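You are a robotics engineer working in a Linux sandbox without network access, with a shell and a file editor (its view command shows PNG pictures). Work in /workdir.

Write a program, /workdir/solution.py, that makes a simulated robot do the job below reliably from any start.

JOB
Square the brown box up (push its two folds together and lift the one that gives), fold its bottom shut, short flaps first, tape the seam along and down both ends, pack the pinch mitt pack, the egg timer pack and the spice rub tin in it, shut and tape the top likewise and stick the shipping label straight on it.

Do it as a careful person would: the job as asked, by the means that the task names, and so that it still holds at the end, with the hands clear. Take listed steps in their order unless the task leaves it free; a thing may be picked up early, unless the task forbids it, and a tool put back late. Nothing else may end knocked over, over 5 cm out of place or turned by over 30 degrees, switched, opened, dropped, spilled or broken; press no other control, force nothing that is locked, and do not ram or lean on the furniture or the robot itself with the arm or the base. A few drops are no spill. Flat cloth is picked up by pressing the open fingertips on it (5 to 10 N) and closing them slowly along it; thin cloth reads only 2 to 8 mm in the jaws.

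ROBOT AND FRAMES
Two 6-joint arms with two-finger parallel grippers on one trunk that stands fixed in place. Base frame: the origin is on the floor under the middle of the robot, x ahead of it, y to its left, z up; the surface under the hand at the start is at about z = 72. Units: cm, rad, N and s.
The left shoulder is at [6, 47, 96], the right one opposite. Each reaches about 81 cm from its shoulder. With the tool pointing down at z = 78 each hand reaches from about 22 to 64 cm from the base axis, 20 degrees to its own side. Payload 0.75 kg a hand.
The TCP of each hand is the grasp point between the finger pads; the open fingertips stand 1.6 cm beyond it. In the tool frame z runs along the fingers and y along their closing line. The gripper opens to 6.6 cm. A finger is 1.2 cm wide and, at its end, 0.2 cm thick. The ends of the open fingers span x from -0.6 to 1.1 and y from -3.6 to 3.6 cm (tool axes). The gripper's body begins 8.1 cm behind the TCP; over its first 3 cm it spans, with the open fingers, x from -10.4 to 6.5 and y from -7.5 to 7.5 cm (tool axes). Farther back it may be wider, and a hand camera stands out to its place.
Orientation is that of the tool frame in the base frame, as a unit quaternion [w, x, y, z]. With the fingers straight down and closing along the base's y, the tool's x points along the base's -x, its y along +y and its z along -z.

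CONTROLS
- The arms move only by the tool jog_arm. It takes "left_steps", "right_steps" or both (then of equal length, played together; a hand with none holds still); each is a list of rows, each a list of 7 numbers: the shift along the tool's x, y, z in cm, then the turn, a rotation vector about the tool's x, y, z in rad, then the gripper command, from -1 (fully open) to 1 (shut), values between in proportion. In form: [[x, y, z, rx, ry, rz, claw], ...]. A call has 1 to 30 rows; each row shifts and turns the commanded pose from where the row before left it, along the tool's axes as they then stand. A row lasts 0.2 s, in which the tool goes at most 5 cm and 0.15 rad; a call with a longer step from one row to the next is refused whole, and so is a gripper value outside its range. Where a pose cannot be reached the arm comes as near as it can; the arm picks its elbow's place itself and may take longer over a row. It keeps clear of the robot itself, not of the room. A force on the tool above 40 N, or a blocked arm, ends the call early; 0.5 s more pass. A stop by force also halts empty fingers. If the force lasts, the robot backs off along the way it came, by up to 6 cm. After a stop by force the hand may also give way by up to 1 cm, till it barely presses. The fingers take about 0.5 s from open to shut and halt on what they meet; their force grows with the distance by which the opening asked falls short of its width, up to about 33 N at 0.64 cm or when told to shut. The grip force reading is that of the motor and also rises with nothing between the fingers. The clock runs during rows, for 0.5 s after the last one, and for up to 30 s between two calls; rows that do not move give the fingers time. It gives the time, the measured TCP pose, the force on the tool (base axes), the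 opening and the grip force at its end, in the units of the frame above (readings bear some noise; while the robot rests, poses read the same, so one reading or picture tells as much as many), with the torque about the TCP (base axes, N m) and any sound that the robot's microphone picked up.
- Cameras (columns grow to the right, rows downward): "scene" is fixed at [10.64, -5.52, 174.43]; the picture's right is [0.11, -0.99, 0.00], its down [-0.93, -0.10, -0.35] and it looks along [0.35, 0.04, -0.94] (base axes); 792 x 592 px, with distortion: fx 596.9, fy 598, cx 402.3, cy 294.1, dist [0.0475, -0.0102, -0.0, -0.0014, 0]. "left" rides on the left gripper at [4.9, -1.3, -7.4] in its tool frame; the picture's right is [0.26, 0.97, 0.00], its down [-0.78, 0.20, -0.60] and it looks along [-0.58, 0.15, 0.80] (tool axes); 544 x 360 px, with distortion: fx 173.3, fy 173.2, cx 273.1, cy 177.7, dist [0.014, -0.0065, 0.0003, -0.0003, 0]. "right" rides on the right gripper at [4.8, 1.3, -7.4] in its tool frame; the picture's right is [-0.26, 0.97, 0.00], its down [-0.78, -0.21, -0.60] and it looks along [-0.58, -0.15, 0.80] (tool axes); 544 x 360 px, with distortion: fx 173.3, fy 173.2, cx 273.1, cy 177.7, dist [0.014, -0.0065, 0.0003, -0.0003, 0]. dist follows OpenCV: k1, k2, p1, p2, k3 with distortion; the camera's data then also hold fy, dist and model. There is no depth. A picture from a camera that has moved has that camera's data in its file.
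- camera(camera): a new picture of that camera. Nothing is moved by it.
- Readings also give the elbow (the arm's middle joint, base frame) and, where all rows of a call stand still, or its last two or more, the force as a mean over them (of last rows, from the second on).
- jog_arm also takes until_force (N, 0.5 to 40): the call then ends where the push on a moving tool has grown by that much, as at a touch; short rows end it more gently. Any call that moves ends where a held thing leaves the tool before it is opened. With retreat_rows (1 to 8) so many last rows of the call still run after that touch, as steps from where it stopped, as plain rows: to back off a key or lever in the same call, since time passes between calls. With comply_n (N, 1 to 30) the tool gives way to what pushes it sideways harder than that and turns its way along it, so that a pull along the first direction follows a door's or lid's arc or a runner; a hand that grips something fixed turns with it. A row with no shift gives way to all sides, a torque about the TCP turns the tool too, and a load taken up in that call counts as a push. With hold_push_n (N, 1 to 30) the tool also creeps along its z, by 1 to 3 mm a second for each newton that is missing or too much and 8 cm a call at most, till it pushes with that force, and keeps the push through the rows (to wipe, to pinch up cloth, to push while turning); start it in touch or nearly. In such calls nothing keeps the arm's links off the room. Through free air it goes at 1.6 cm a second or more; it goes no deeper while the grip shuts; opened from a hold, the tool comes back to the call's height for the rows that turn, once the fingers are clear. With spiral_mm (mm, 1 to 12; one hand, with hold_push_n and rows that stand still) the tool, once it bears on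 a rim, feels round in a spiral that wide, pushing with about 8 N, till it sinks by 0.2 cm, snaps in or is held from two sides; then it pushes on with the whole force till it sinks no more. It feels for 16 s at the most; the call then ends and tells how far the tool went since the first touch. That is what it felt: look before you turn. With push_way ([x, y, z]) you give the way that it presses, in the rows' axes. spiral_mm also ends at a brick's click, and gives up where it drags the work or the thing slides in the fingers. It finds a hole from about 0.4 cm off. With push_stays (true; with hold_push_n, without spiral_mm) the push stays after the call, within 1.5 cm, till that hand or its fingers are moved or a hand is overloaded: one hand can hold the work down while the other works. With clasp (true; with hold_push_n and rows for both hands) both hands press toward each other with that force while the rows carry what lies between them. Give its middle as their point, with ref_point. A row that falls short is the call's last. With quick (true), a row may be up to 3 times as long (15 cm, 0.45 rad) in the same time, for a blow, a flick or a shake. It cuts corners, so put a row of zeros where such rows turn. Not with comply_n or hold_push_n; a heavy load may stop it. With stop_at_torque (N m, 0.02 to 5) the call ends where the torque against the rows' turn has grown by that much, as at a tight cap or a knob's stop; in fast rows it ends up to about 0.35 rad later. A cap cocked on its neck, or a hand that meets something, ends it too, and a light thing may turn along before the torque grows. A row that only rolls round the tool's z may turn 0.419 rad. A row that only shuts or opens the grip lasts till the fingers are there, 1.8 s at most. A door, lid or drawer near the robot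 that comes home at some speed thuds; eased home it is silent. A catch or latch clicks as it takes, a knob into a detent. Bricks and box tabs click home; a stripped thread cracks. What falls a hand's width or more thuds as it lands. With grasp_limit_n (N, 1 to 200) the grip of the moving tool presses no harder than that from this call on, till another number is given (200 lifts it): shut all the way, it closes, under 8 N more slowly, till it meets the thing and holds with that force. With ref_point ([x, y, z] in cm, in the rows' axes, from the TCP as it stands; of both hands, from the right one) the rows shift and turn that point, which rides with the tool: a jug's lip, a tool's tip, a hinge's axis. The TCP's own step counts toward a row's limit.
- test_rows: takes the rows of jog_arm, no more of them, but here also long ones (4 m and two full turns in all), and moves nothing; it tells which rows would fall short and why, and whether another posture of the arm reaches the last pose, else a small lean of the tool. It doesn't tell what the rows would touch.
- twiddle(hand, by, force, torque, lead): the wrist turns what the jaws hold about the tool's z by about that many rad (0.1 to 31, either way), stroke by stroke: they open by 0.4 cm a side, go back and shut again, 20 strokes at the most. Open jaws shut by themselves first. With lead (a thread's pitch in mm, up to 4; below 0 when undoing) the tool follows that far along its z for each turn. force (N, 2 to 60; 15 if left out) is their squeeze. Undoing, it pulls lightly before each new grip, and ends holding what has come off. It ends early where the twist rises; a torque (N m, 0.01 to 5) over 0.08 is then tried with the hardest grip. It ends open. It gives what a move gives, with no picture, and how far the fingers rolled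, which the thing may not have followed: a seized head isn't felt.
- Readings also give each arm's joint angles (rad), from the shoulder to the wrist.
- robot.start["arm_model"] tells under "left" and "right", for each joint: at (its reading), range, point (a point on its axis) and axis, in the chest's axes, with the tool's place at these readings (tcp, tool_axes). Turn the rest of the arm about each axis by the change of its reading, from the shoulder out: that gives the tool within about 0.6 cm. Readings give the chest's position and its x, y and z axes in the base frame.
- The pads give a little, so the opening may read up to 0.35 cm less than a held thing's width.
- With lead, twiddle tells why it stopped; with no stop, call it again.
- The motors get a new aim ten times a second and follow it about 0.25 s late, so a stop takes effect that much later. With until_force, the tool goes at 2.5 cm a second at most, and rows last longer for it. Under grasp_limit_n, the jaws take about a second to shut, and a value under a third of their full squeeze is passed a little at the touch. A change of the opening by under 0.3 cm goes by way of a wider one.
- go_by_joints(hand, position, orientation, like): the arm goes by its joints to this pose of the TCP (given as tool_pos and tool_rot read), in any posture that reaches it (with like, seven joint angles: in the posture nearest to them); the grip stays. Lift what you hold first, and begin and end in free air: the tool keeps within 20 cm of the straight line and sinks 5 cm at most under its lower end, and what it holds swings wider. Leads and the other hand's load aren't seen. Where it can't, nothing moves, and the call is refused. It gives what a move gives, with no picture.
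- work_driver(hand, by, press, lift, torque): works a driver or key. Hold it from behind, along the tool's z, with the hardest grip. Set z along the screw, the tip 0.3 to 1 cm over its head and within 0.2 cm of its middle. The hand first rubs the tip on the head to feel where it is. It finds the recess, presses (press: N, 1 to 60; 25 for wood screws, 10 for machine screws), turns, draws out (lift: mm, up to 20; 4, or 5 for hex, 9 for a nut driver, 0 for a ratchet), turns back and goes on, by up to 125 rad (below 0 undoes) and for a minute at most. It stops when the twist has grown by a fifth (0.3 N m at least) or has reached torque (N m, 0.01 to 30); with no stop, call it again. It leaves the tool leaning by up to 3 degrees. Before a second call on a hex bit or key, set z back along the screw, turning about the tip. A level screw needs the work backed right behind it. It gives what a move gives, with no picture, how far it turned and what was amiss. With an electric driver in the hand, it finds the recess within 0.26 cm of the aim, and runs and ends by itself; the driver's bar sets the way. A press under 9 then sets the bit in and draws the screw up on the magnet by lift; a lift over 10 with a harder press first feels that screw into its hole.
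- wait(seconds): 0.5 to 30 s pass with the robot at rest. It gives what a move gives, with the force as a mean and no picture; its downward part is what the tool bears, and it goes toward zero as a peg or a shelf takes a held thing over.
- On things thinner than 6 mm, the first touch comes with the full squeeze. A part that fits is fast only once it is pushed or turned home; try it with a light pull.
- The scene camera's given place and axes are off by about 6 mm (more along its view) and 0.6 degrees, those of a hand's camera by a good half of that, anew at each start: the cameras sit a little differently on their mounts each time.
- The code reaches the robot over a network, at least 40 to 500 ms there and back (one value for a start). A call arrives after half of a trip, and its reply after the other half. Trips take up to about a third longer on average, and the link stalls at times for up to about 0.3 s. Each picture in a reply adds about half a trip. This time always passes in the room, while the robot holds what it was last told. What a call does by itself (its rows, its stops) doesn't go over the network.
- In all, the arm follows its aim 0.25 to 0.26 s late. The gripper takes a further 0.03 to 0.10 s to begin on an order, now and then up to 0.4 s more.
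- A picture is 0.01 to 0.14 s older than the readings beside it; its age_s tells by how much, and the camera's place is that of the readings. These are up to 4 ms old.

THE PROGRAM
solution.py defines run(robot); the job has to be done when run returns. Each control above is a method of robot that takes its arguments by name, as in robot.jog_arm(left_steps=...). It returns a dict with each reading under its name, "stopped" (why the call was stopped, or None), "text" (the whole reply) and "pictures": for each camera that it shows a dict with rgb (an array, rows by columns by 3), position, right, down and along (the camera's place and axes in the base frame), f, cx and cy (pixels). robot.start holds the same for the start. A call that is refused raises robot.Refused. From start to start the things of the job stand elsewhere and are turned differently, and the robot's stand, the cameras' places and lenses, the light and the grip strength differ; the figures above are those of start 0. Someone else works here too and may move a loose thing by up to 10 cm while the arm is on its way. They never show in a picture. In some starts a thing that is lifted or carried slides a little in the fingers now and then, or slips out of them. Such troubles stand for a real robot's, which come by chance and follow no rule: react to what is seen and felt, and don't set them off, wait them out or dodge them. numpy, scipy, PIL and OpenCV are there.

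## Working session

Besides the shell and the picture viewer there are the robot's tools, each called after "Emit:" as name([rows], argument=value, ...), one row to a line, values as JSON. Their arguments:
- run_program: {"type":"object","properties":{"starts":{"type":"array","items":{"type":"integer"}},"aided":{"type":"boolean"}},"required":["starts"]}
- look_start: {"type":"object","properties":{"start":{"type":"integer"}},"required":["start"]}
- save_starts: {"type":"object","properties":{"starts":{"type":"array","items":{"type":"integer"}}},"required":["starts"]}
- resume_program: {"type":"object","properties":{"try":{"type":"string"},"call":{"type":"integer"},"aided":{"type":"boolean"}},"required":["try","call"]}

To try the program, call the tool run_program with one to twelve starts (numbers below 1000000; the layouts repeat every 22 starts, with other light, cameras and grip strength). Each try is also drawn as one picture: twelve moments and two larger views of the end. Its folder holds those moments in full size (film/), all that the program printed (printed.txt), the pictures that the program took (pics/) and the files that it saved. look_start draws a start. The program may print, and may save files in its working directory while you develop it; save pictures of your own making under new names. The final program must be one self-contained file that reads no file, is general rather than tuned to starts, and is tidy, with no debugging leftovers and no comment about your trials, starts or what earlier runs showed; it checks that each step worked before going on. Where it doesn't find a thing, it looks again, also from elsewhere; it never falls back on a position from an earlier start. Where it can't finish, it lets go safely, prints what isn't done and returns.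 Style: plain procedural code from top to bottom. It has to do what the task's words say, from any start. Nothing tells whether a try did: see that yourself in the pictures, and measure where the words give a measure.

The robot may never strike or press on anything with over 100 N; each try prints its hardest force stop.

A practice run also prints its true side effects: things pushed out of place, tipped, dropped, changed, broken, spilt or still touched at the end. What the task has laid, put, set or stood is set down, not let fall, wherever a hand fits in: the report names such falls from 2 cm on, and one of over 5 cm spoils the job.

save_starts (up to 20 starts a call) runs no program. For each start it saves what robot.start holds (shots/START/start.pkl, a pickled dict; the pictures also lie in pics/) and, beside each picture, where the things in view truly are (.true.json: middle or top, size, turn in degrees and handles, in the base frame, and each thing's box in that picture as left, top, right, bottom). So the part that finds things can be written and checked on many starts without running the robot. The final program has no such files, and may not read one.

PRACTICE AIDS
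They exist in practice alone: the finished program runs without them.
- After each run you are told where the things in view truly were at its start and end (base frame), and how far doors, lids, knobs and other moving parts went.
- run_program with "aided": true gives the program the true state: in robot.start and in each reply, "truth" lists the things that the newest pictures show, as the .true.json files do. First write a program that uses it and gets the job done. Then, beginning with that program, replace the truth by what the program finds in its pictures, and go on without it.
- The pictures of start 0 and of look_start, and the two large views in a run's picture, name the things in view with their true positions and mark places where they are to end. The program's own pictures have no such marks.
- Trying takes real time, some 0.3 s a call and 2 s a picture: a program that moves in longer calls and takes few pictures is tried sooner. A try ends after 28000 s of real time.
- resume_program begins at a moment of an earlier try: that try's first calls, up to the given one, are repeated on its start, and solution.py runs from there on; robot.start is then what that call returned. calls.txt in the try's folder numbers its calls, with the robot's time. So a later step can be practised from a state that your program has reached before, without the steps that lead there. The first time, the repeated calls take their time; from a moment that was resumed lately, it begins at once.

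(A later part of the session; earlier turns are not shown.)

```bash
cd /workdir && cat src/40_flat.py src/45_survey.py src/50_square.py
```

```text
# ---------------------------------------------------------------- the flat box, and measuring the arms against it

def flat_edges():
    """The edges of the flat box's upper layer: x from the lower long wall's middle toward the right fold."""
    edges = []
    for s in (1, -1):
        for a, b, outward in (((-11.6, 12.8), (3.6, 12.8), (0, 1)), ((4.4, 13.15), (27.6, 13.15), (0, 1)),
                              ((-11.7, 5.5), (-11.7, 12.6), (-1, 0)), ((27.7, 5.5), (27.7, 13), (1, 0)),
                              ((3.72, 5.5), (3.72, 12.6), (1, 0)), ((4.28, 5.5), (4.28, 12.6), (-1, 0))):
            ends = [(x, y * s, np.interp(x, (-12, 4), (0.78, 1.3))) for x, y in (a, b)]
            edges.append((*ends, (outward[0], outward[1] * s, 0)))
    return edge_points(edges)


FLAT = flat_edges()


def flat_shape(place):
    return drawn(FLAT, rz(place[2]), V(place[0], place[1], TABLE))


def find_flat(cams, near, span, most):
    place = search(cams, flat_shape, LIT_CARD, near, span, turns(most, 3), 1.3)
    place, _, hits, share, _ = fit_edges(cams, flat_shape, place, (3, 3, 0.1), CARD, (12, 8, 5, 3, 2))
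    told('flat', place, hits, share)
    return place if hits > 70 and share > 0.6 else None


def note_flat(place):
    S['box'], S['stance'] = place, 'flat'
    R, at = standing(place, 0.7)
    S['room']['box'] = [block(at + R[:, 0] * 8, (40.4, 26.4, 1.4), R)]


def camera_against_flat(cam, place):
    """How a camera's given pose has to be shifted and turned to see the flat box at this place."""
    hand, best = cam['name'] != 'scene', None
    for reaches in ((8, 5, 3, 2, 2), (18, 12, 8, 5, 3, 2, 2), (32, 24, 16, 10, 6, 3, 2, 2)):
        _, errors, hits, share, information = fit_edges([cam], lambda _: flat_shape(place), [], [], CARD,
                                                        reaches, (1.5, 0.06) if hand else (1.5, 0.015))
        if best is None or hits > best[0]:
            best = hits, share, nudged(cam, errors[0]), information
        if share > 0.85:
            break
    hits, share, real, information = best
    if hits < 70 or share < 0.6:
        return None
    given = cam['given']
    R = sum(np.outer(real[k], given[k]) for k in ('right', 'down', 'along'))
    shift = real['position'] - given['pivot'] - R @ (given['position'] - given['pivot'])
    floor = np.diag(np.repeat((0.15, 0.004) if hand else (0.03, 0.0005), 3) ** 2)
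    weight = np.linalg.cholesky(np.linalg.inv(np.linalg.inv(information) + floor)).T
    return dict(name=cam['name'], joints=given.get('joints'), pivot=given['pivot'], place=place,
                shift=shift, turn=R, weight=weight)


ERROR_SPREAD = np.r_[np.radians([0.8, 0.8, 1.2, 2.5, 0.8, 1.8]), [0.6] * 3, [0.018] * 3, [0.2] * 3, [0.005] * 3]


def calibrate(views, place):
    """Finds the box's place and the errors of both arms and the scene camera that agree with all views."""
    spread = np.r_[[20, 20, 1], ERROR_SPREAD, ERROR_SPREAD, [0.5] * 3, [0.008] * 3]
    start = np.r_[place, np.zeros(42)]

    def misses(x):
        out = [(x - start) / spread]
        for view in views:
            R = rz(x[2] - view['place'][2])
            pivot = R @ (view['pivot'] + view['shift'] - V(*view['place'][:2], 0)) + V(x[0], x[1], 0)
            if view['name'] == 'scene':
                model = x[39:]
            else:
                model = hand_error(view['name'], view['joints'], x[3:21] if view['name'] == 'left' else x[21:39])
            miss = view['weight'] @ np.r_[pivot - view['pivot'] - model[:3], rotvec(R @ view['turn']) - model[3:]]
            out.append(miss / (1 + miss @ miss / 40) ** 0.25)
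        return np.concatenate(out)

    guess = np.r_[place, S['error']['left'], S['error']['right'], S['error']['scene']]
    x = least_squares(misses, guess, x_scale=spread, max_nfev=12).x
    S['error'] = {'left': x[3:21], 'right': x[21:39], 'scene': x[39:]}
    return x[:3]


VIEWS = {'right': (((-4, -6, 24), 0.3), ((0, -22, 18), 0.0), ((-2, -18, 18), 1.6), ((-13, -6, 20), 1.7),
                   ((-2, 6, 22), 0.2), ((-4, -2, 22), -1.4)),
         'left': (((-6, 18, 24), 0.3), ((2, 26, 17), 0.0), ((0, 24, 18), 1.6), ((-12, 20, 20), 1.5),
                  ((-10, 14, 18), -1.4), ((2, 28, 26), -1.2))}


def measure_arms():
    """Finds the flat box and looks at it from several postures of each arm, which tells the arms' errors."""
    for hand in HANDS:
        park(hand)
    scene, usual = look('scene'), V(38, -15, -np.pi / 2)
    place = find_flat([scene], usual, (18, 24), 45)
    if place is None:
        place = look_for('flat box', 'right', find_flat, usual, 20, 45, distance=32)
    views = [camera_against_flat(scene, place)]
    for hand in HANDS:
        for offset, roll in VIEWS[hand]:
            middle = V(place[0], place[1], TABLE) + 8 * rz(place[2])[:, 0]
            p = middle + offset
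            p[0] = np.clip(p[0], 28, 44)
            for _ in range(8):
                q = pointing(hand, p, middle, roll)
                if q is not None and q[2] > 0.6:
                    break
                p = p + 3 * unit((shoulder(hand) - p) * V(0.3, 1, 0))
            travel(hand, q)
            views.append(camera_against_flat(look(hand), place))
            if views[-1]:
                place = calibrate([view for view in views if view], place)
        park(hand)
        if sum(bool(view) and view['name'] == hand for view in views) < 3:
            raise Trouble('the %s camera does not show the flat box well enough' % hand)
    note('   views', ''.join(view['name'][0] if view else '-' for view in views))
    told('flat', place)
    note_flat(place)


def find_everything():
    """Finds the things to pack, the tape gun and the label, and the tray and the leaflet that are to be kept clear of."""
    cams = [watch('right', V(64, -16, 82), 26, -150), look('scene')]
    leaflet = find_leaflet(cams, V(64, -18, -np.pi / 2), (18, 26))
    if leaflet is not None:
        R = leaflet_axes(leaflet)
        S['room']['leaflet'] = [block(standing(leaflet)[1] + R @ V(0, 15, -3), (42, 30, 6), R)]
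    note_gun(look_for('tape gun', 'right', find_gun, V(42, -53, 0), 18, distance=26))
    S['gun place'] = S['gun']
    park('right')
    tray = look_for('tray', 'left', find_tray, V(41, 20, 0), 16, distance=30)
    S['room']['tray'] = [block((tray[0], tray[1], TABLE + 0.4), TRAY, rz(tray[2]))]
    cams = [watch('left', standing(tray, 2)[1], 20)]
    for name in SIZES:
        near = V(*tray, TABLE + 0.4)
        place = find_thing(cams, near, 18, name)
        note_thing(name, look_for(name, 'left', find_thing, near, 20, name) if place is None else place)
    note_label(look_for('label', 'left', find_label, V(63, 15, 0), 18))
    park('left')


# ---------------------------------------------------------------- squaring the box up
# The flat box's place is the middle of its lower long wall, and the heading from its left fold to its right one.

TIP_CORNERS = V(*[(x, y, 1.6) for x in (-0.35, 0.85) for y in (-0.2, 0.2)])


def from_shoulder(hand, point, lean, roll=0):
    """Tool axes that lean from the hand's shoulder toward a point."""
    toward = unit((point - shoulder(hand)) * V(1, 1, 0))
    return frame(leaning(toward, lean), np.cross(UP, toward)) @ rz(np.radians(roll))


def drag_flat(place, goal):
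    """Presses on the flat box with both hands and drags it to another place."""
    def way(hand, style):
        side, lean, roll = style
        spots = []
        for k in range(7):
            middle, along, across = box_axes(place + (goal - place) * k / 6)
            spots.append(middle + along * (4.5 + 14.5 * SIDE[hand]) + across * side + UP * (1.35 + 0.2 * SIDE[hand]))
        R = from_shoulder(hand, spots[3], lean, roll)
        return [at_tip(spot, R) for spot in [spots[0] + UP * 5] + spots + [spots[-1] + UP * 5]]

    ways = {}
    for hand in HANDS:
        styles = [(side, lean, roll) for side in (0, 4, -4, 9, -9) for lean in (25, 35, 45, 12) for roll in (0, 60, -60)]
        style, q = choose(hand, lambda style: way(hand, style), styles, ['table', 'box'], 0)
        ways[hand] = way(hand, style)
        travel(hand, q, 0)
    check_unmoved(flat_shape, place)
    move(**both(lambda hand: shifted(ways[hand][1], UP * 0.8)), step=1.5)
    settle(*HANDS)
    pull = {hand: unit(way[-2][0] - way[1][0]) for hand, way in ways.items()}

    def pressed(hand, tool, drag):
        return pressing(hand, tool, tool[0] + tool[1][:, 2] * 1.6, pull[hand] * drag - UP * 6)

    move(**both(lambda hand: pressed(hand, ways[hand][1], 0)), step=0.5)
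    move(**both(lambda hand: [pressed(hand, tool, 3) for tool in ways[hand][1:-1]]), step=0.8, rest=2)
    show('dragged')
    move(**both(lambda hand: [ways[hand][-2], ways[hand][-1]]), step=1)


def ridge(angle):
    """Where the right fold is, along the box and above the table, when the end walls stand at this angle."""
    return 12 + 16 * cosd(angle), 0.4 + 16 * sind(angle)


def hook(place, style, x, z):
    """The right hand, 5 cm open, with its outer fingertip at a point and the other one above the box."""
    lean, side, offset = style
    middle, along, across = box_axes(place)
    return at_tip(middle + along * x + across * offset + UP * z, frame(leaning(-along, lean), along * side), 2.5 * side)


def anchor(place, style, x, z):
    """The shut left hand with its foremost corner so far along the box and its lowest one so high."""
    lean, azimuth, roll, offset = style
    middle, along, across = box_axes(place)
    toward = rz(place[2] + np.radians(azimuth))[:, 0]
    R = frame(leaning(toward, lean), np.cross(UP, toward)) @ rz(np.radians(roll))
    corners = TIP_CORNERS @ R.T
    foremost = corners[(corners @ along).argmax()]
    return middle + along * x + across * offset + UP * z - V(*foremost[:2], corners[:, 2].min()), R


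def anchor_style(place):
    """The best way to set the left hand against its fold, and how steeply the wall may rise beside it."""
    middle, along, _ = box_axes(place)
    blocks, best, body = room(['table', 'box']), (-np.inf, None, 0), hand_points('left', 0)
    for style in itertools.product((22, 30, 38, 44), (0, 20, -20, 40, -40), range(0, 360, 30), (0, 3, -3)):
        p, R = anchor(place, style, -12.9, 0)
        corners, points = (np.split(np.vstack([TIP_CORNERS, body[body[:, 2] < 0]]) @ R.T + p - middle, [4]))
        inward, up = points @ along + 12.9, points[:, 2]
        steepest = np.degrees(np.arctan2(up, inward))[np.hypot(inward, up) < 17.5].min()
        merit = min(steepest - 95, 0) - 0.04 * abs(style[1]) - 0.6 * abs(style[3])
        if corners[(corners @ along).argmax(), 2] < 0.5 and up.min() > 1 and merit > best[0]:
            score = ease('left', from_above((p, R), 6), blocks, 0)[0]
            if score > 0.15:
                best = max(best, (merit - 15 * max(0, 0.7 - score), style, steepest), key=lambda entry: entry[0])
    note('   anchor', best)
    if best[1] is None:
        raise Trouble('the left hand cannot get at the fold of the box')
    return best[1:]


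def flat_points(place, angles=(2,)):
    """Points round the box as it lies on its side with its end walls at these angles."""
    points = []
    for angle in angles:
        x, z = ridge(angle)
        corners = V((-12.3, 0.4), (12, 0.4), (x, z), (x - 24, z), (-12.3, 0.4))
        points += [(u, v, w) for a, b in zip(corners, corners[1:]) for u, w in np.linspace(a, b, 6, endpoint=False)
                   for v in (-13.2, -6.6, 0, 6.6, 13.2)]
    return V(*points) @ rz(place[2]).T + V(place[0], place[1], TABLE)


def flat_berth(place):
    """The nearest place where the flat box has room to open and both hands have room at its folds."""
    around, things = room(['table', 'box']), [one for name in SIZES for one in S['room'][name]]
    least = min(0.5, clearance(flat_points(place), around))

    def merit(goal):
        middle, along, across = box_axes(goal)
        left = middle - along * 12 + UP * 0.5
        margins = [(66 - np.linalg.norm((left - shoulder('left'))[:2])) / 4, (22 - abs(np.degrees(goal[2]) + 87)) / 10,
                   clearance(left[None], S['room']['tray']) / 3, clearance(left[None], things) / 8,
                   clearance((middle + along * 28 - across * 2 + UP)[None], S['room']['gun']) / 5]
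        if min(margins) > 0:
            margins.append(clearance(flat_points(goal, (2, 60, 100, 135)), around) / 1.5)
        return min(1, *margins) - 0.008 * np.linalg.norm((goal - place) * V(1, 1, 20))

    goals = [V(x, y, np.radians(heading)) for x in range(34, 45, 2) for y in range(-26, -3) for heading in (-96, -90, -84, -78)]
    for goal in sorted(goals, key=merit, reverse=True):
        if merit(goal) < merit(place) + 0.15:
            return place
        if min(clearance(flat_points(place + (goal - place) * k / 5), around) for k in range(1, 5)) > least - 0.4:
            note('   berth', goal, np.degrees(goal[2]), merit(goal), merit(place))
            return goal
    return place


def square_up(place, angle, push):
    """Pushes the two folds together, lifts the right one, and bends the walls past upright so that they stay up.

    The end walls stand at an angle to begin with; push is the force that opens a flat box.
    """
    along = box_axes(place)[1]
    stance, steepest = anchor_style(place)

    def lifting_way(style):
        return from_above(hook(place, style, 28.8, 0), 7) + [hook(place, style, *ridge(a)) for a in range(10, 136, 25)]

    styles = [(lean, side, offset) for offset in (0, -3, 3) for lean in (13, 9) for side in (-1, 1)]
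    style, q = choose('right', lifting_way, styles, ['table', 'box'], 5)
    edge, height = ridge(angle) if angle else (28, 0)

    def folds(out, left, right):
        return dict(left=anchor(place, stance, -12 - out, left), right=hook(place, style, edge + out, height + right))

    travel('right', joints_for('right', folds(0.9, 0, 7)['right'], q), 5)
    travel('left', ease('left', from_above(folds(0.9, 0, 0)['left'], 6), room(['table', 'box']), 0)[1], 0)
    if not angle:
        check_unmoved(flat_shape, place)
    move(**folds(0.9, 1.5, 1.8), step=1.5)
    settle(*HANDS)
    move(**folds(0.9, -0.5, -0.5), step=0.4, rest=2)
    floor = [pose(hand)[0][2] - tool[0][2] for hand, tool in folds(0.9, 0, 0).items()]
    note('   floor', V(*floor))
    if max(floor) > 0.9 and not angle:
        raise Trouble('a hand has come down on the box')
    low = 0 if angle else floor[1]
    move(**folds(0.9, floor[0] + 0.12, low + 0.9 * (not angle)), step=0.4, rest=2)
    settle(*HANDS, within=0.1)
    move(**folds(-0.2, floor[0] + 0.12, low + 0.9 * (not angle)), step=0.3)
    if not angle:
        move(right=[hook(place, style, 26, low + 0.9), hook(place, style, 25.2, 5)], step=0.4)
        inward = (aim('right')[1].T @ -along).tolist()
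        move(right=aim('right'), rest=10, hold_push_n=push, push_way=inward)
        move(right=shifted(aim('right'), UP * 9), step=0.35, rest=2, hold_push_n=push, push_way=inward)
        th('rise')
        move(right=aim('right'), rest=15, hold_push_n=7, push_way=inward)
        take_stock('right', -along * 8)
        span = np.linalg.norm(tip('right', 2.5 * style[1]) - tip('left'))
        note('   span', span)
        if not 30 < span < 38:
            relax('right')
            move(right=[hook(place, style, 12 + 15 * cosd(a), 16 * sind(a)) for a in (35, 20, 8)], step=0.6)
            raise Trouble('the box did not open')
    shift = (pose('left')[0] - folds(0, 0, 0)['left'][0]) @ along

    def bend(angles, newtons):
        for x, z in map(ridge, angles):
            tool = hook(place, style, x + shift, z + low)
            move(right=pressing('right', tool, tool[0], -UP * newtons), step=0.5)
            bear_up('right', gain=0.6, reach=2.6)

    upright = steepest - 5
    bend(np.linspace(angle or 68, upright, 8 if angle else 4), 3)
    bend([upright], 10)
    th('upright')
    move(left=[shifted(aim('left'), along * x + UP * z) for x, z in ((-1, 1), (-3, 9), (-14, 16))], step=2)
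    bend(np.arange(upright + 5, 108, 5), 10)
    bend((112, 118, 124, 129), 6)
    th('over')
    S['robot'].wait(seconds=10)
    relax('right')
    move(right=[hook(place, style, ridge(a)[0] + shift, ridge(a)[1] + up) for a, up in ((120, 0.3), (105, 0.8), (90, 2), (84, 7))], step=1)
    take_stock('right')


def open_box():
    """Squares the box up, from flat or from where an earlier go has left it."""
    place = S['box'][:3]
    if S['stance'] == 'on its side':
        find_box(*[(box_numbers(place, skew=skew), 'on its side') for skew in (0, 20, 40, 55, 70, 85)])
        place = S['box'][:3]
    angle = 90 - np.degrees(S['box'][3]) if S['stance'] == 'on its side' else 0
    if angle < 14:
        angle = 0
        for drags_left in (3, 2, 1, 0):
            middle = standing(place)[1] + 8 * rz(place[2])[:, 0]
            seen = find_flat([watch(hand, middle, 25, -105 * SIDE[hand]) for hand in HANDS] + [look('scene')], place, 12, 24)
            place = look_for('flat box', 'right', find_flat, place, 14, 45, distance=30) if seen is None else seen
            note_flat(place)
            goal = flat_berth(place)
            if goal is place or not drags_left:
                break
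            drag_flat(place, goal)
            note_flat(goal)
            place = goal
    if angle < 82:
        S['stance'] = 'on its side'
        square_up(place, angle, 13 + 3 * S['goes'])
        find_box(*[(box_numbers(place, skew=skew), 'on its side') for skew in (0, 20, 40, 55, 70, 85)])
    if abs(S['box'][3]) > np.radians(12):
        raise Trouble('the box does not stay square')
```

```bash
cd /workdir && cat src/55_box.py src/60_gun.py
```

```text
# ---------------------------------------------------------------- turning the box and creasing its flaps

RIMS = {'upside down': 18.3, 'upright': 10.5}  # how high the hinges of the upper flaps are
CROSSWISE = V(0, 0, -np.pi / 2)


def footprint(place, near=LONG, far=LONG, half=WIDE):
    """Points round the foot of the box, and a little way up its walls."""
    R, at = standing(place)
    ring = edge_points(ring_edges(rectangle(-near, far, -half, half)), 2)[0]
    ring = np.vstack([ring, rectangle(-near, far, -half, half)]) @ R.T + at
    return np.vstack([ring + UP * z for z in (0.4, 6)])


def best_place(wanted, xs, ys, headings, ease_at, margin=2.0):
    """The place nearest to a wanted one where the box stands free and the arms work with ease, or else the best."""
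    places = [V(x, y, np.radians(heading)) for x in xs for y in ys for heading in headings]
    around, best = room(['table', 'box']), (0, None)
    for place in sorted(places, key=lambda place: np.linalg.norm((place - wanted) * V(1, 1, 25))):
        free = clearance(footprint(place), around) / margin
        if free > best[0] + 0.03:
            best = max(best, (min(free, ease_at(place)), place), key=lambda entry: entry[0])
        if best[0] > 0.8:
            break
    if best[1] is None:
        raise Trouble('there is no room for the box')
    note('   place', round(best[0], 2), best[1][:2], np.degrees(best[1][2]).round())
    return best[1]


def wall_grasp(hand, style, point, heading, swing, out):
    """An open hand with one fingertip so far out from a point and the other, which keeps the wall square, a little more."""
    lean, offset, side = style
    along = rz(heading)[:, 0]
    outward = along * SIDE[hand]
    radial = UP * cosd(swing + offset) + np.cross(UP, along) * sind(swing + offset)
    spread = np.cross(radial, along)
    R = turn(np.cross(spread, outward), 3) @ frame(-outward * cosd(lean) - radial * sind(lean), side * SIDE[hand] * spread)
    return at_tip(point + outward * out, R, -3.4 * side * SIDE[hand])


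def quarter_turn(place, goal, half, start, end, near, low=0.0):
    """Clasps the box from both sides, lets it swing near side up as it rises, and sets it down at goal.

    The clasped walls are half from its middle. start and end tell how far it reaches below the middle before
    and after; the fingertips are that much nearer and lower than the middle, so that it hangs straight under them.
    """
    def stop(angle, lift, out):
        at = place + (goal - place) * angle / 90
        middle, _, across = box_axes(at)
        height = (start - low) * cosd(angle) + (end + near) * sind(angle)
        point = middle - across * np.interp(angle, (0, 90), (near, low)) + UP * (height + lift)
        return point, at[2], angle - 45, half + 0.4 + out

    top = np.hypot(start - low, end + near) - end - near + 1.5
    stops = [stop(0, 0, 2), stop(0, 0, -1.3)] + [stop(angle, 1.5, -1.3) for angle in range(10, 61, 10)]
    stops += [stop(75, top + 0.3, -1.3), stop(90, top, -1.3), stop(90, -0.2, -1.3), stop(90, -0.2, 2.5)]
    styles = [(lean, offset, side) for lean in (40, 48, 32, 24) for offset in (0, -12, 12) for side in (1, -1)]
    ways = {}
    for hand in HANDS:
        def way(style):
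            return [wall_grasp(hand, style, *stop) for stop in stops]
        style, q = choose(hand, way, styles, ['box'], 6.6)
        travel(hand, q, 6.6)
        ways[hand] = way(style)
    check_unmoved(box_shape(S['stance']), S['box'])
    settle(*HANDS)
    for i, j, step in ((1, 2, 0.6), (2, 5, 1), (5, 8, 1), (8, 10, 1), (10, 11, 0.6), (11, 12, 0.6)):
        move(**both(lambda hand: ways[hand][i:j]), step=step, twist=0.1)
    th('turned')


def turn_box(goal, stance, sideways_on, *measures):
    """Turns the box a quarter over into a stance, unless an earlier go has done so."""
    guesses = (box_numbers(goal), stance), (S['box'], S['stance'])
    if S['goes'] and find_box(*guesses[::-1]):
        return
    quarter_turn(S['box'][:3] + sideways_on, goal + sideways_on, *measures)
    if find_box(*guesses):
        raise Trouble('the box did not turn over')


def stand_upside_down():
    turn_box(short_flap_place(RIMS['upside down']), 'upside down', 0, LONG, WIDE, HIGH + FLAP, 3.3)


def stand_on_end():
    turn_box(V(40, max(S['box'][1], -16.5), 0), 'on its end', CROSSWISE, WIDE, HIGH + FLAP + 0.1, LONG, 8, 1.35)


def stand_upright():
    turn_box(V(37, max(S['box'][1], -17), 0), 'upright', CROSSWISE, WIDE, LONG, HIGH + 0.4, 3.5)


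def slide_box(goal):
    """Pinches a long flap with the right hand and slides the box to a place, keeping it off what stands around."""
    start, rim, around = S['box'][:3], RIMS[S['stance']], room(['table', 'box'])

    def route(aside):
        stops = [start, start + aside, goal + aside, goal]
        return [a + (b - a) * k / 8 for a, b in zip(stops, stops[1:]) for k in range(1, 9) if (b - a).any()]

    def free(aside):
        return min(2, *[clearance(footprint(at), around) for at in route(aside)[2:-2]]) - 0.05 * np.linalg.norm(aside)

    places = route(max((V(x, y, 0) for x in (0, 2) for y in (0, -1.5, -3, -4.5, -6, 2)), key=free))

    def pinch(at, side, height=0.0):
        middle, _, across = box_axes(at)
        return middle - across * 8.2 + UP * (rim + FLAP - 1.6 + height), frame(-UP, side * across)

    def way(side):
        return [pinch(start, side, 5), pinch(start, side)] + [pinch(at, side) for at in places] + [pinch(goal, side, 5)]

    side, q = choose('right', way, (1, -1), ['box'], 5.0)
    travel('right', q, 5.0)
    check_unmoved(box_shape(S['stance']), S['box'])
    settle('right')
    move(right=way(side)[1], step=1.2)
    set_grip('right', 0)
    move(right=way(side)[2:-1], step=1.0, twist=0.08)
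    show('slid', ['right'])
    set_grip('right', 4.0)
    move(right=way(side)[-1], step=1.5)


def bring_box(goal, within=1.2, degrees=3):
    """Slides the box, as often as it takes, to a place."""
    for _ in range(3):
        off = S['box'][:3] - goal
        if np.hypot(*off[:2]) < within and abs(off[2]) < np.radians(degrees):
            return
        slide_box(goal)
        find_box((np.r_[goal, S['box'][3:]], S['stance']), (S['box'], S['stance']))


def flap_push(place, rim, short, hand, side, angle, off=0.0):
    """The tool pose with the fingertips on a flap that is folded by this angle, or so far off it."""
    middle, along, across = box_axes(place)
    outward = (along if short else -across) * SIDE[hand]
    flap, face = UP * cosd(angle) - outward * sind(angle), outward * cosd(angle) + UP * sind(angle)
    radius = 4.2 if short else np.interp(angle, (0, 12, 45, 90), (7.2, 6.5, 5.5, 5.8))
    R = frame(leaning(-outward, np.interp(angle, (0, 150), (50, 15)) if short else 45), np.cross(outward, UP) * side)
    hinge = middle + (outward * 12 + UP * (rim - 0.6) if short else outward * 8 + UP * (rim - 0.2))
    return at_tip(hinge + flap * radius + face * (0.75 + off), R)


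FOLDS = {True: (0, 15, 30, 45, 60, 90, 120, 155), False: (0, 6, 12, 18, 24, 30, 37, 45, 55, 65, 77, 91)}


def fold_plan(place, rim, short, hand):
    """The arguments of choose for one hand's part in folding the short or the long flaps."""
    def way(side):
        pushes = [flap_push(place, rim, short, hand, side, *stop) for stop in [(0, 3), (0, 2)] + [(a,) for a in FOLDS[short]]]
        return [shifted(pushes[0], UP * 4)] + pushes[1:]

    return hand, way, (1, -1), ['box'], 2.0 if short else 3.0


def fold_ease(place, rim, short):
    return min(best_option(*fold_plan(place, rim, short, hand))[0] for hand in HANDS)


def short_flap_place(rim):
    wanted = V(38, np.clip(S['box'][1], -15, -10), np.radians(-88))
    return best_place(wanted, (35, 36.5, 38), range(-21, -7), (-88, -82, -76, -70), lambda place: fold_ease(place, rim, True))


def fold(short):
    """Folds the short or the long pair of flaps, one with each hand, and holds them till the creases have set.

    The short flaps are bent well past shut, so that they stay down; the long ones come back to half shut.
    On these the fingertips slide toward the hinges as they push, which presses the box on the table.
    """
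    place, rim, angles, sides = S['box'][:3], RIMS[S['stance']], FOLDS[short], {}

    def pushing(hand, *stop):
        return flap_push(place, rim, short, hand, sides[hand], *stop)

    for hand in HANDS:
        plan = fold_plan(place, rim, short, hand)
        sides[hand], q = choose(*plan)
        travel(hand, q, plan[-1])
    check_unmoved(box_shape(S['stance']), S['box'])
    move(**both(lambda hand: pushing(hand, 0, 2)), step=1.5)
    settle(*HANDS)
    for last, angle in zip(angles[:1] + angles, angles):
        move(**both(lambda hand: [pushing(hand, a) for a in np.linspace(last, angle, 4)[1:]]), step=0.6)
        bear_up(*HANDS, reach=0 if short else np.interp(angle, (37, 55, 75), (3.3, 1.0, 0)))
    th('folded')
    relax(*HANDS)
    S['robot'].wait(seconds=30)
    back = (135, 115, 95, 75) if short else (75, 55, 40)
    move(**both(lambda hand: [pushing(hand, a) for a in back] + [pushing(hand, back[-1], 11 if short else 5)]), step=1.5)


def fold_short_flaps():
    rim = RIMS[S['stance']]
    if S['goes']:
        find_box((S['box'], S['stance']))
    if fold_ease(S['box'], rim, True) < 0.25 or abs(S['box'][0] - 37) > 4.5:
        bring_box(short_flap_place(rim), 1.5, 5)
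    fold(True)
    if find_box(*[(np.r_[S['box'][:4], np.radians([*short, 0, 0])], S['stance']) for short in ((90, 90), (0, 90), (90, 0))]):
        raise Trouble('a short flap still stands')


def fold_long_flaps():
    if S['goes']:
        find_box((S['box'], S['stance']))
    if S['box'][6:].max() < np.radians(15):
        bring_box(taping_place(RIMS[S['stance']]))
    fold(False)
    find_box(*[(np.r_[S['box'][:4], np.radians([90, 90, *long])], S['stance']) for long in ((50, 50), (10, 50), (50, 10), (10, 10))])
    if S['box'][6:].min() < np.radians(35):
        raise Trouble('a long flap does not stay half shut')
# ---------------------------------------------------------------- the tape gun
# Its axes: u from the handle to the head, v to the left and w up, as it lies on the table.

GUN_TO_TOOL = frame(-UP, V(0, 1, 0))
SHALLOW, DEEP = at_tip(V(-4.5, -1.7, -2.45), GUN_TO_TOOL)[0], V(-5.2, -1.7, -3.9)  # the TCP in the two grips


def gun_points():
    angles = np.linspace(0, 2 * np.pi, 16, endpoint=False)
    ring = np.stack([np.cos(angles), np.sin(angles), 0 * angles], 1)
    return np.vstack([ROLLER + 1.2 * ring + V(0, 0, w) for w in (-2.9, 2.6)] + [ROLL + 5.5 * ring + V(0, 0, w) for w in (-2.5, 2.5)]
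                     + [[(u, v, w) for v in (-2.8, -0.6) for u, w in ((-3.5, -2.9), (-15.3, -1.5), (-15.3, 1.5))]])


GUN = gun_points()


def gun_tool(roller, G):
    """The tool pose that puts the held gun's roller at a point, with the gun's axes G."""
    return roller + G @ (S['gun grip'] - ROLLER), G @ GUN_TO_TOOL


def carry_gun(grip):
    S['gun grip'] = grip
    S['held']['right'] = (GUN - grip) @ GUN_TO_TOOL
    S['weight']['right'] = (V(3, -0.5, 0) - grip) @ GUN_TO_TOOL, UP * 4.0


def upright(heading, lean):
    """The gun's axes when it stands on its roller and leans toward a level heading (rad), the way it is drawn."""
    way = rz(heading)[:, 0]
    u, w = -UP * cosd(lean) - way * sind(lean), np.cross(UP, way)
    return np.column_stack([u, np.cross(w, u), w])


def roll_over(place, grip):
    """Tool poses that roll the gun up from its side, its head resting on the table, and then lift it upright."""
    G0, way = rz(place[2]), []
    p = V(place[0], place[1], TABLE) + G0 @ ((grip + V(0, 0.2, 0)) * V(1, 1, 0))
    solid = np.vstack([GUN - grip, (hand_points('right', 1.5) + V(0, 0, 0.45)) @ GUN_TO_TOOL.T])
    for angle in range(0, 91, 10):
        G = G0 @ turn((1, 0, 0), angle) @ turn((0, 0, 1), -np.interp(angle, (45, 90), (0, 20)))
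        way.append((p - UP * (solid @ G.T)[:, 2].min() - G0[:, 1] * 3 * angle / 90, G @ GUN_TO_TOOL))
    return way + [(way[-1][0] + UP * 17 + G0[:, 0] * 6, upright(place[2] + np.pi, 20) @ GUN_TO_TOOL)]


def take_gun(place):
    way = roll_over(place, SHALLOW)
    travel('right', ease('right', [shifted(way[0], UP * 7)] + way)[1], 5.0)
    move(right=shifted(way[0], UP * 3), step=1.5)
    settle('right')
    move(right=way[0], step=1)
    settle('right')
    set_grip('right', 0)
    del S['room']['gun']
    move(right=way[1:-1], step=1, twist=0.08)
    carry_gun(SHALLOW)
    move(right=[way[-1], shifted(way[-1], V(-2, 8, 8))], step=1.5, twist=0.1)


def deepen_grip():
    """The left hand holds the gun while the right takes it deeper in its fingers, where it cannot twist."""
    G, roller = upright(np.pi, 10), V(36, -10, 99)
    travel('right', gun_tool(roller, G))
    settle('right')
    grasp = roller + G @ (V(-11.8, -1.7, 0) - ROLLER), frame(G[:, 2], -G[:, 1])
    travel('left', shifted(grasp, -G[:, 2] * 8), 5.0)
    move(left=grasp, step=1.5)
    settle('left')
    set_grip('left', 0)
    show('both')
    del S['weight']['right']
    S['gun grip'] = DEEP
    set_grip('right', 3.6)
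    move(right=gun_tool(roller, G), step=1)
    settle('right')
    set_grip('right', 0)
    carry_gun(DEEP)
    set_grip('left', 5)
    move(left=shifted(grasp, -G[:, 2] * 12), step=2)


def lay_gun(place):
    way = roll_over(place, S['gun grip'])[::-1]
    above = shifted(way[0], V(-2, 8, 8))
    travel('right', ease('right', [above] + way)[1])
    move(right=[way[0], shifted(way[1], UP * 0.5)], step=1.5, twist=0.1)
    move(right=[shifted(tool, UP * 0.3) for tool in way[2:-1]] + way[-1:], step=1, twist=0.08)
    show('laid', ['right'])
    del S['weight']['right'], S['held']['right']
    set_grip('right', 2.6)
    set_grip('right', 5)
    move(right=shifted(way[-1], UP * 9), step=1.5)
    note_gun(place)


def note_gun(place):
    G, middle = rz(place[2]), V(place[0], place[1], TABLE + 2.9)
    S['room']['gun'] = [block(middle + G @ ROLL, (11, 4.6, 5.8), G @ rz(angle)) for angle in np.radians((0, 45, 90, 135))]
    S['room']['gun'] += [block(middle + G @ V(-8.5, -1.7, -0.7), (13.6, 2.4, 4.4), G), block(middle + G @ V(11, -3, 0), (9, 6.6, 5.8), G)]


# ---------------------------------------------------------------- taping

def pinning_ways(place, top):
    """Two ways for the open left hand: down astride the near part of the seam, and from there over to the left flap."""
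    middle, along, across = box_axes(place)

    def ways(style):
        first, second, dip = style

        def tool(near, left, height, angle, lean=50):
            back = -along * cosd(angle) + across * sind(angle)
            return at_tip(middle - along * near + across * left + UP * (top + height), frame(leaning(-back, lean), np.cross(back, UP)))

        return ([tool(6, 0, height, first) for height in (8, 2.5, 0)],
                [tool(6, 0, 4, first), tool(6, 9, 4, first, dip), tool(3, 11, 4, 60, dip), tool(0, 5.8, 3, second), tool(0, 5.8, 0, second)])

    styles = [(first, second, dip) for dip in (30, 50) for second in (90, 100, 80) for first in (25, 18, 33)]
    style, q = choose('left', lambda style: sum(ways(style), []), styles, ['box'], 6.6)
    return (q, *ways(style))


def press_left(tool, newtons):
    move(left=pressing('left', tool, tool[0] + tool[1][:, 2] * 1.6, -UP * newtons), step=0.5)


def tape(place, top):
    """Draws the tape up the far end, along the seam and down the near end, and cuts it there."""
    middle, along, across = box_axes(place)

    def roller_at(near, height, lean, toward=0.0, upward=0.0):
        point = middle - along * near + UP * (top + height)
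        return pressing('right', gun_tool(point, upright(place[2] + np.pi, lean)), point, -along * toward + UP * upward)

    def draw(*stops, step=0.5, rest=1):
        r = move(right=[roller_at(*stop) for stop in stops], step=step, twist=0.06, rest=rest)
        p, R = pose('right'); roller = p + R @ GUN_TO_TOOL @ (ROLLER - S['gun grip']) - middle
        note(str(stops[-1]), r or '', '[%d] roller a %.2f z %.2f y %.2f' % (H['n'], -roller @ along, roller[2] - top, roller @ across), 'F', force('right').round(), 'T', V(*S['reading']['right_wrist_torque']), gap('right'))
        return -roller @ along, roller[2] - top

    draw((-18, 9, 5), step=2)
    q, astride, aside = pinning_ways(place, top)
    travel('left', q, 6.6)
    settle('left')
    move(left=astride[1], step=0.7)
    press_left(astride[2], 14)
    draw((-16, -4.5, 5), step=1)
    settle('right')
    checkpoint('ready')
    draw((-13.6, -4.5, 5), (-13.6, -4.5, 5, 6), rest=2)
    lag = -0.8 - draw((-13.6, -0.8, 5, 6, 2))[1]
    draw((-13.4, 0.2 + lag, 5, 5, 2), (-12.9, 1.0 + lag, 8, 4, 2), (-12.3, 1.6 + lag, 12, 1.5, 2), (-11.5, 1.6 + lag, 15, 0.5))
    draw((-11.5, 1.2, 15, 0.5, -11), (-2, 1.2, 15, 0.5, -11))
    move(left=aside[:-1], grips={'left': 3.0}, step=2)
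    settle('left')
    press_left(aside[-1], 15)
    draw((10.5, 1.2, 25, 0.5, -11), (11.5, 1.2, 30, 0.5, -7))
    draw((12.8, 0.7, 40, 0, -3), (13.6, -0.5, 50))
    draw((13.6, -1, 50, -6), (13.6, -5.5, 50, -6, -1))
    draw((13.6, -5.5, 34, -3))
    draw((17, -5, 30), (18, 5, 20), step=1)
    move(left=shifted(aim('left'), across * 8 + UP * 10), step=2)
```

```bash
cd /workdir && cat src/65_pack.py dev/e34.py dev/e38.py dev/e39.py dev/harness.py dev/mk.sh dev/L dev/LS
```

```text
# ---------------------------------------------------------------- packing
# A thing's place is x, y, the heading of its long side and the height of its foot.

# Where each goes: how far across the box, how high, and the hand's lean. They stay clear of the short flaps' swing.
BERTHS = {'spice rub tin': (-3.8, 0.6, 29), 'egg timer pack': (3.8, 0.6, 28), 'pinch mitt pack': (-0.3, 4.5, 8)}


def note_thing(name, place):
    S['room'][name] = [block((place[0], place[1], place[3] + SIZES[name][2] / 2), SIZES[name], rz(place[2]))]


def thing_points(name, place):
    grid = V(*[(x, y, z) for x in (-0.5, 0, 0.5) for y in (-0.5, 0, 0.5) for z in (0, 1)])
    return grid * SIZES[name] @ rz(place[2]).T + place[[0, 1, 3]]


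def thing_grasp(name, place, lean):
    """The tool pose that holds a thing by its long sides, the hand leaning toward the thing's heading."""
    toward = rz(place[2])[:, 0]
    return at_tip(V(place[0], place[1], place[3] + SIZES[name][2] - 2.1), frame(leaning(-toward, lean), np.cross(toward, UP)))


def from_above(tool, height=9):
    return [shifted(tool, UP * height), tool]


def turns_of(name):
    """The turns after which a thing has the same outline."""
    return np.radians(range(0, 360, 30) if name == 'spice rub tin' else (0, 180))


def best_grasp(hand, name, place, leans):
    """The ease, the turn and the lean of the best way for a hand to take a thing."""
    blocks = room([name])
    return max((ease(hand, from_above(thing_grasp(name, place + V(0, 0, by, 0), lean)), blocks, 6.6)[0] - 0.002 * abs(lean), by, lean)
               for by in turns_of(name) for lean in leans)


def take_thing(hand, name, place, leans):
    """Picks a thing up. Returns the lean of the hand."""
    score, by, lean = best_grasp(hand, name, place, leans)
    if score <= 0:
        raise Trouble('the %s hand cannot get at the %s' % (hand, name))
    tool = thing_grasp(name, place + V(0, 0, by, 0), lean)
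    travel(hand, ease(hand, from_above(tool), room([name]), 6.6)[1], 6.6)
    move(**{hand: shifted(tool, UP * 3.5)}, step=1.5)
    settle(hand, within=0.12)
    move(**{hand: tool}, step=1)
    show('at thing', [hand])
    set_grip(hand, 0)
    del S['room'][name]
    S['held'][hand] = (thing_points(name, place) - tool[0]) @ tool[1]
    move(**{hand: shifted(tool, UP * 8)}, step=1.5)
    show('lifted', [hand])
    return lean


def set_thing(hand, name, place, lean, height=9):
    """Sets the held thing down, coming from a height."""
    way = from_above(thing_grasp(name, place + V(0, 0, 0, 0.15), lean), height)
    travel(hand, ease(hand, way)[1])
    settle(hand)
    move(**{hand: shifted(way[1], UP * 1.5)}, step=1.5)
    move(**{hand: way[1]}, step=0.5)
    show('set', [hand]); state('set', 'scene', hand)
    del S['held'][hand]
    set_grip(hand, 6.6)
    move(**{hand: way[0]}, step=1.5)


def relay_place(name, place):
    """A free place where the left hand can set a thing down and the right can take it, and the left hand's lean."""
    blocks = room([name])
    leans = {lean: best_grasp('left', name, place, [lean])[0] for lean in (0, 15, 30, 42, -15)}
    best = (0, None, None)
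    for x, y in sorted(((x, y) for x in range(30, 49, 3) for y in range(-15, 13, 3)), key=lambda p: np.hypot(p[0] - 36, p[1] + 2)):
        for heading in np.radians(range(0, 360, 30)):
            spot = V(x, y, heading, TABLE)
            if clearance(thing_points(name, spot), room([name, 'table'])) < 1.5:
                continue
            takes = best_grasp('right', name, spot, [BERTHS[name][2]])[0]
            for lean, picks in leans.items():
                if min(takes, picks) > best[0] + 0.03:
                    sets = ease('left', from_above(thing_grasp(name, spot, lean)), blocks, 6.6)[0]
                    best = max(best, (min(takes, picks, sets), spot, lean), key=lambda entry: entry[0])
        if best[0] > 0.48:
            break
    note('   relay', name, best)
    if best[1] is None:
        raise Trouble('there is no place to pass the %s on' % name)
    return best[1:]


def berth(name, box):
    """A thing's place in the box. The hand leans toward the box's middle."""
    middle, _, across = box_axes(box)
    side, height, _ = BERTHS[name]
    return V(*(middle + across * side)[:2], box[2] - np.sign(side) * np.pi / 2, TABLE + height)
def boxblock(place, size=(24.8, 16.8, 18.7), off=0): S['room']['box'] = [block(V(*place[:2], 72 + size[2] / 2) + off * rz(place[2])[:, 0], size, rz(place[2]))]
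def true_thing(name):
    T = state('find', 'scene', 'left', 'right'); t = T[name]; note('   ', name, t['centre'], t['yaw'], t['tilt'])
    return V(*t['centre'][:2], np.radians(t['yaw']), t['foot_top_z'][0])
def experiment():
    box = V(38, -20.05, np.radians(-1)); boxblock(box)
    S['room']['tray'] = [block((41.4, 23.9, 72), (17, 29, 1), rz(np.radians(43)))]
    S['room']['feeder'] = [block((69.2, 18.7, 75.7), (12, 12, 7.5))]
    for n, p in (('pinch mitt pack', (47.5, 17.2, .68)), ('egg timer pack', (41.4, 23.9, .75)), ('spice rub tin', (35.2, 30.6, .75))): note_thing(n, V(*p, 72.4))
    move(left=shifted(aim('left'), V(0, 3, 4)), right=shifted(aim('right'), V(0, -3, 4)))
    park('right'); park('left')
    for name in SIZES:
        place = true_thing(name)
        spot, lean = relay_place(name, place)
        take_thing('left', name, place, [lean]); set_thing('left', name, spot, lean); note_thing(name, spot); park('left')
        place = true_thing(name)
        take_thing('right', name, place, [BERTHS[name][2]])
        set_thing('right', name, berth(name, box), BERTHS[name][2], 21 - BERTHS[name][1])
        t = state('packed', 'scene', 'right').get(name); note('   packed', berth(name, box), t)
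        park('right')
    checkpoint('packed')
def label_grasp(point, heading, style):
    swing, tilt, side = style
    ahead = rz(heading + np.radians(swing))[:, 0]
    return at_tip(point, frame(ahead * cosd(tilt) - UP * sind(tilt), UP * side))
def lab(tag, *cams):
    T = state(tag, *cams); t = T.get('shipping label'); show(tag, ['left']); note('    label', t and (t['centre'], t['size'], t['yaw'], t['tilt'], t['foot_top_z']), 'feeder', T.get('label feeder', {}).get('centre'))
def experiment():
    h = np.radians(7); f = rz(h)[:, 0]; c = V(66.6, 18.4, 79.5)
    seen = V(*project.__globals__['V'](-0.75, 0.35, 0)) @ rz(h).T * 0.5
    g = label_grasp(c - f * 4.3 + seen, h, (-30, 20, 1)); z = g[1][:, 2]
    travel('left', shifted(g, -z * 5), 2.6); settle('left'); lab('before', 'scene', 'left')
    move(left=g, step=0.8); settle('left'); lab('at', 'scene', 'left')
    set_grip('left', 0); lab('shut', 'scene', 'left'); checkpoint('pinched')
    move(left=shifted(g, -f * 3 + UP * 1), step=0.5); lab('3', 'scene')
    move(left=shifted(g, -f * 7 + UP * 3), step=0.5); lab('7', 'scene')
    move(left=shifted(g, -f * 14 + UP * 8), step=1); lab('14', 'scene', 'left')
    g = label_grasp(V(34.5, -8, 89), np.radians(-0.7), (-30, 20, 1))
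    move(left=g, step=2); lab('over', 'scene', 'left'); checkpoint('over')
def label_grasp(point, heading, style):
    swing, tilt, side = style
    return at_tip(point, rz(heading) @ ry(np.radians(tilt)) @ frame(rz(np.radians(swing))[:, 0], UP * side))
def lab(tag, *cams):
    T = state(tag, *cams); t = T.get('shipping label'); show(tag, ['right' if tag[0] == 'p' else 'left']); note('    label', t and (t['centre'], t['yaw'], t['tilt'], t['foot_top_z']), 'box', T.get('brown box', {}).get('centre'))
def experiment():
    place = V(38.85, -11.85, np.radians(-0.7)); top = 10.5
    middle, along, across = box_axes(place); spot = middle + across * 3.8 + UP * top; style = (-30, 22, 1)
    def held(h): return label_grasp(spot + along * (5.7 - np.sqrt(10.2 ** 2 - h * h)) + UP * h, place[2] + np.radians(2), style)
    move(left=held(7), step=1); settle('left'); lab('7', 'scene')
    move(left=[held(h) for h in (6, 5, 4)], step=0.4); lab('4', 'scene')
    move(left=[held(h) for h in (3, 2, 1, 0.6)], step=0.4); lab('0.6', 'scene'); checkpoint('down')
    R = frame(leaning(across, 25), across * 0 + along)
    def presser(a, h): return at_tip(spot + along * a + UP * h, R)
    travel('right', presser(2.5, 5), 2.5); settle('right')
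    move(right=pressing('right', presser(2.5, 0), spot + along * 2.5, -UP * 7), step=0.6); lab('pressed', 'scene'); checkpoint('pinned')
    set_grip('left', 1.0); lab('open', 'scene')
    move(left=shifted(aim('left'), -along * 1.5 + UP * 0.3), step=0.3); lab('back1.5', 'scene')
    move(left=shifted(aim('left'), -along * 2.5 + UP * 0.5), step=0.3); lab('back4', 'scene')
    move(left=shifted(aim('left'), -along * 2 + across * 8 + UP * 6), step=1); lab('away', 'scene')
    move(right=presser(2.5, 6)); lab('p up', 'scene'); checkpoint('loose')
    move(right=presser(-3.5, 2)); move(right=pressing('right', presser(-3.5, 0), spot - along * 3.5, -UP * 7), step=0.6)
    move(right=presser(-3.5, 8)); lab('p up2', 'scene')
# ======== development harness ========
import pickle, sys, traceback, time
np.set_printoptions(precision=2, suppress=True, linewidth=170)
LOG = open('log.txt', 'w'); H = dict(n=0, pic=0, truth={})
def note(*a, **k): print(*a, file=LOG, **k); LOG.flush()
class Proxy:
    def __init__(s, r): s.r = r; s.start = r.start; s.Refused = r.Refused
    def __getattr__(s, k):
        def f(**a):
            r = getattr(s.r, k)(**a); H['n'] += 1
            if r.get('truth'): H['truth'] = {t['name']: t for t in r['truth']}
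            if k == 'camera':
                H['pic'] = H['n']; H['last'] = r['pictures'][a['camera']]
                pickle.dump((H['last'], H['truth'], {x: y for x, y in S['reading'].items() if x not in ('pictures', 'text')}, S['error'], S.get('scene error')), open('%03d_%s.pkl' % (H['n'], a['camera']), 'wb'))
                cv2.imwrite('%03d_%s.png' % (H['n'], a['camera']), H['last']['rgb'][:, :, ::-1])
            else:
                x = [l for l in r['text'].split('\n') if not l.startswith(('clock', 'left_', 'right_', 'chest', 'left joints', 'right joints', 'truth', 'stops so'))]
                if x: note('   call', H['n'], [l[:200] for l in x])
            return r
        return f
def show(tag='', hands=HANDS):
    for h in hands:
        p, R = pose(h); a = aim(h)
        note('%s [%d] %s tip' % (tag, H['n'], h[0]), tip(h), 'lag', p - a[0], np.round(np.degrees(rotvec(R @ a[1].T))), 'F', np.round(force(h)), 'T', V(*S['reading'][h + '_wrist_torque']), 'gap', gap(h), S['reading'][h + '_grip_force'])
def state(tag, *cams):
    T = {}
    for c in cams or ('scene',):
        S['robot'].camera(camera=c); T.update(H['truth'])
    o = ' '.join('%s:%.0f' % (''.join(w[0] for w in n.split()[2:]), t['now']) for n, t in sorted(T.items()) if 'now' in t)
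    b = T.get('brown box'); note('# %s [%d] t%.0f' % (tag, H['n'], S['reading']['clock']), o, '|', b and (b['centre'], b['yaw'], b['tilt']))
    H['T'] = T
    return T
def checkpoint(name):
    d = {k: v for k, v in S.items() if k not in ('robot', 'reading', 'pictures')}
    pickle.dump((H['n'], d), open('cp_%s.pkl' % name, 'wb')); note('CHECKPOINT', name, H['n']); print('CP', name, H['n'])
def run(robot):
    begin(Proxy(robot))
    H['truth'] = {t['name']: t for t in robot.start.get('truth') or []}
    if RESUME:
        H['n'], d = pickle.load(open(RESUME, 'rb')); S.update(d); S['error'].setdefault('scene', d.get('scene error')); H['n'] = CALL or H['n']
    try:
        experiment()
    except Exception:
        note(traceback.format_exc()); print(traceback.format_exc()[-600:])
def true_box(T=None):
    T = T or H['T']
    def pairs():
        g = lambda n: V(*T['brown box ' + n]['centre']) if 'brown box ' + n in T else None
        l, r, b, f = g('left wall'), g('right wall'), g('back wall'), V(*T['brown box']['centre']) if 'brown box' in T else None
        if l is not None and r is not None: return (l + r) / 2, np.arctan2(*(r - l)[1::-1])
        if b is not None and f is not None: return (b + f) / 2, np.radians(T['brown box']['yaw'])
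    if pairs() is None:
        for c in ('left', 'right'):
            S['robot'].camera(camera=c); T.update(H['truth'])
    c, a = pairs(); note('   true box', c, np.degrees(a).round(1))
    return V(c[0], c[1], a)
_play = play; H['data'] = []
def play(paths, rest=1, **options):
    r = _play(paths, rest, **options)
    if not r:
        for h in paths:
            q = joints(h); H['data'].append((h, nearest_posture(h, *S['sent'][h], q), q, V(*S['reading'][h + '_ft_force']), V(*S['reading'][h + '_wrist_torque'])))
        pickle.dump(H['data'], open('data.pkl', 'wb'))
    return r
def true_room(T):
    for n in SIZES:
        t = T[n]; note_thing(n, V(*t['centre'][:2], np.radians(t['yaw']), 72.4))
    t = T['prize tray']; S['room']['tray'] = [block(t['centre'], t['size'], rz(np.radians(t['yaw'])))]
    t = T['shipping label']; h = np.radians(t['yaw'] + 90); S['room']['feeder'] = [block(V(*t['centre']) + rz(h)[:, 0] * 2.6 - UP * 3.8, (11.8, 12, 7.5), rz(h))]
    if 'red tape gun' in T: t = T['red tape gun']; note_gun(V(*t['centre'][:2], np.radians(t['yaw'])))
    t = T.get('box leaflet')
    if t: S['room']['leaflet'] = [block(t['centre'], t['size'], rz(np.radians(t['yaw'])))]
def th(tag):
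    T = state(tag); show(tag)
#!/bin/bash
# mk.sh experiment.py [checkpoint.pkl]
cd /workdir; cat src/*.py dev/harness.py $1 > solution.py
if [ -n "$2" ]; then echo "RESUME = '/workdir/$2'" >> solution.py; else echo "RESUME = None" >> solution.py; fi
echo "CALL = ${3:-0}" >> solution.py
python3 -m py_compile solution.py
#!/bin/bash
cd /workdir; R=$(ls -d runs/* | tail -1); echo $R; cut -c1-${1:-170} $R/log.txt
#!/bin/bash
/workdir/dev/L 400 | sed -E 's/ (bbf|btf|fbf|ftf|lbf|ltf|rbf|rtf):-?[0-9]+//g; s/T \[[^]]*\]//; s/  +/ /g; s/np.float64//' | cut -c1-${1:-200}
```

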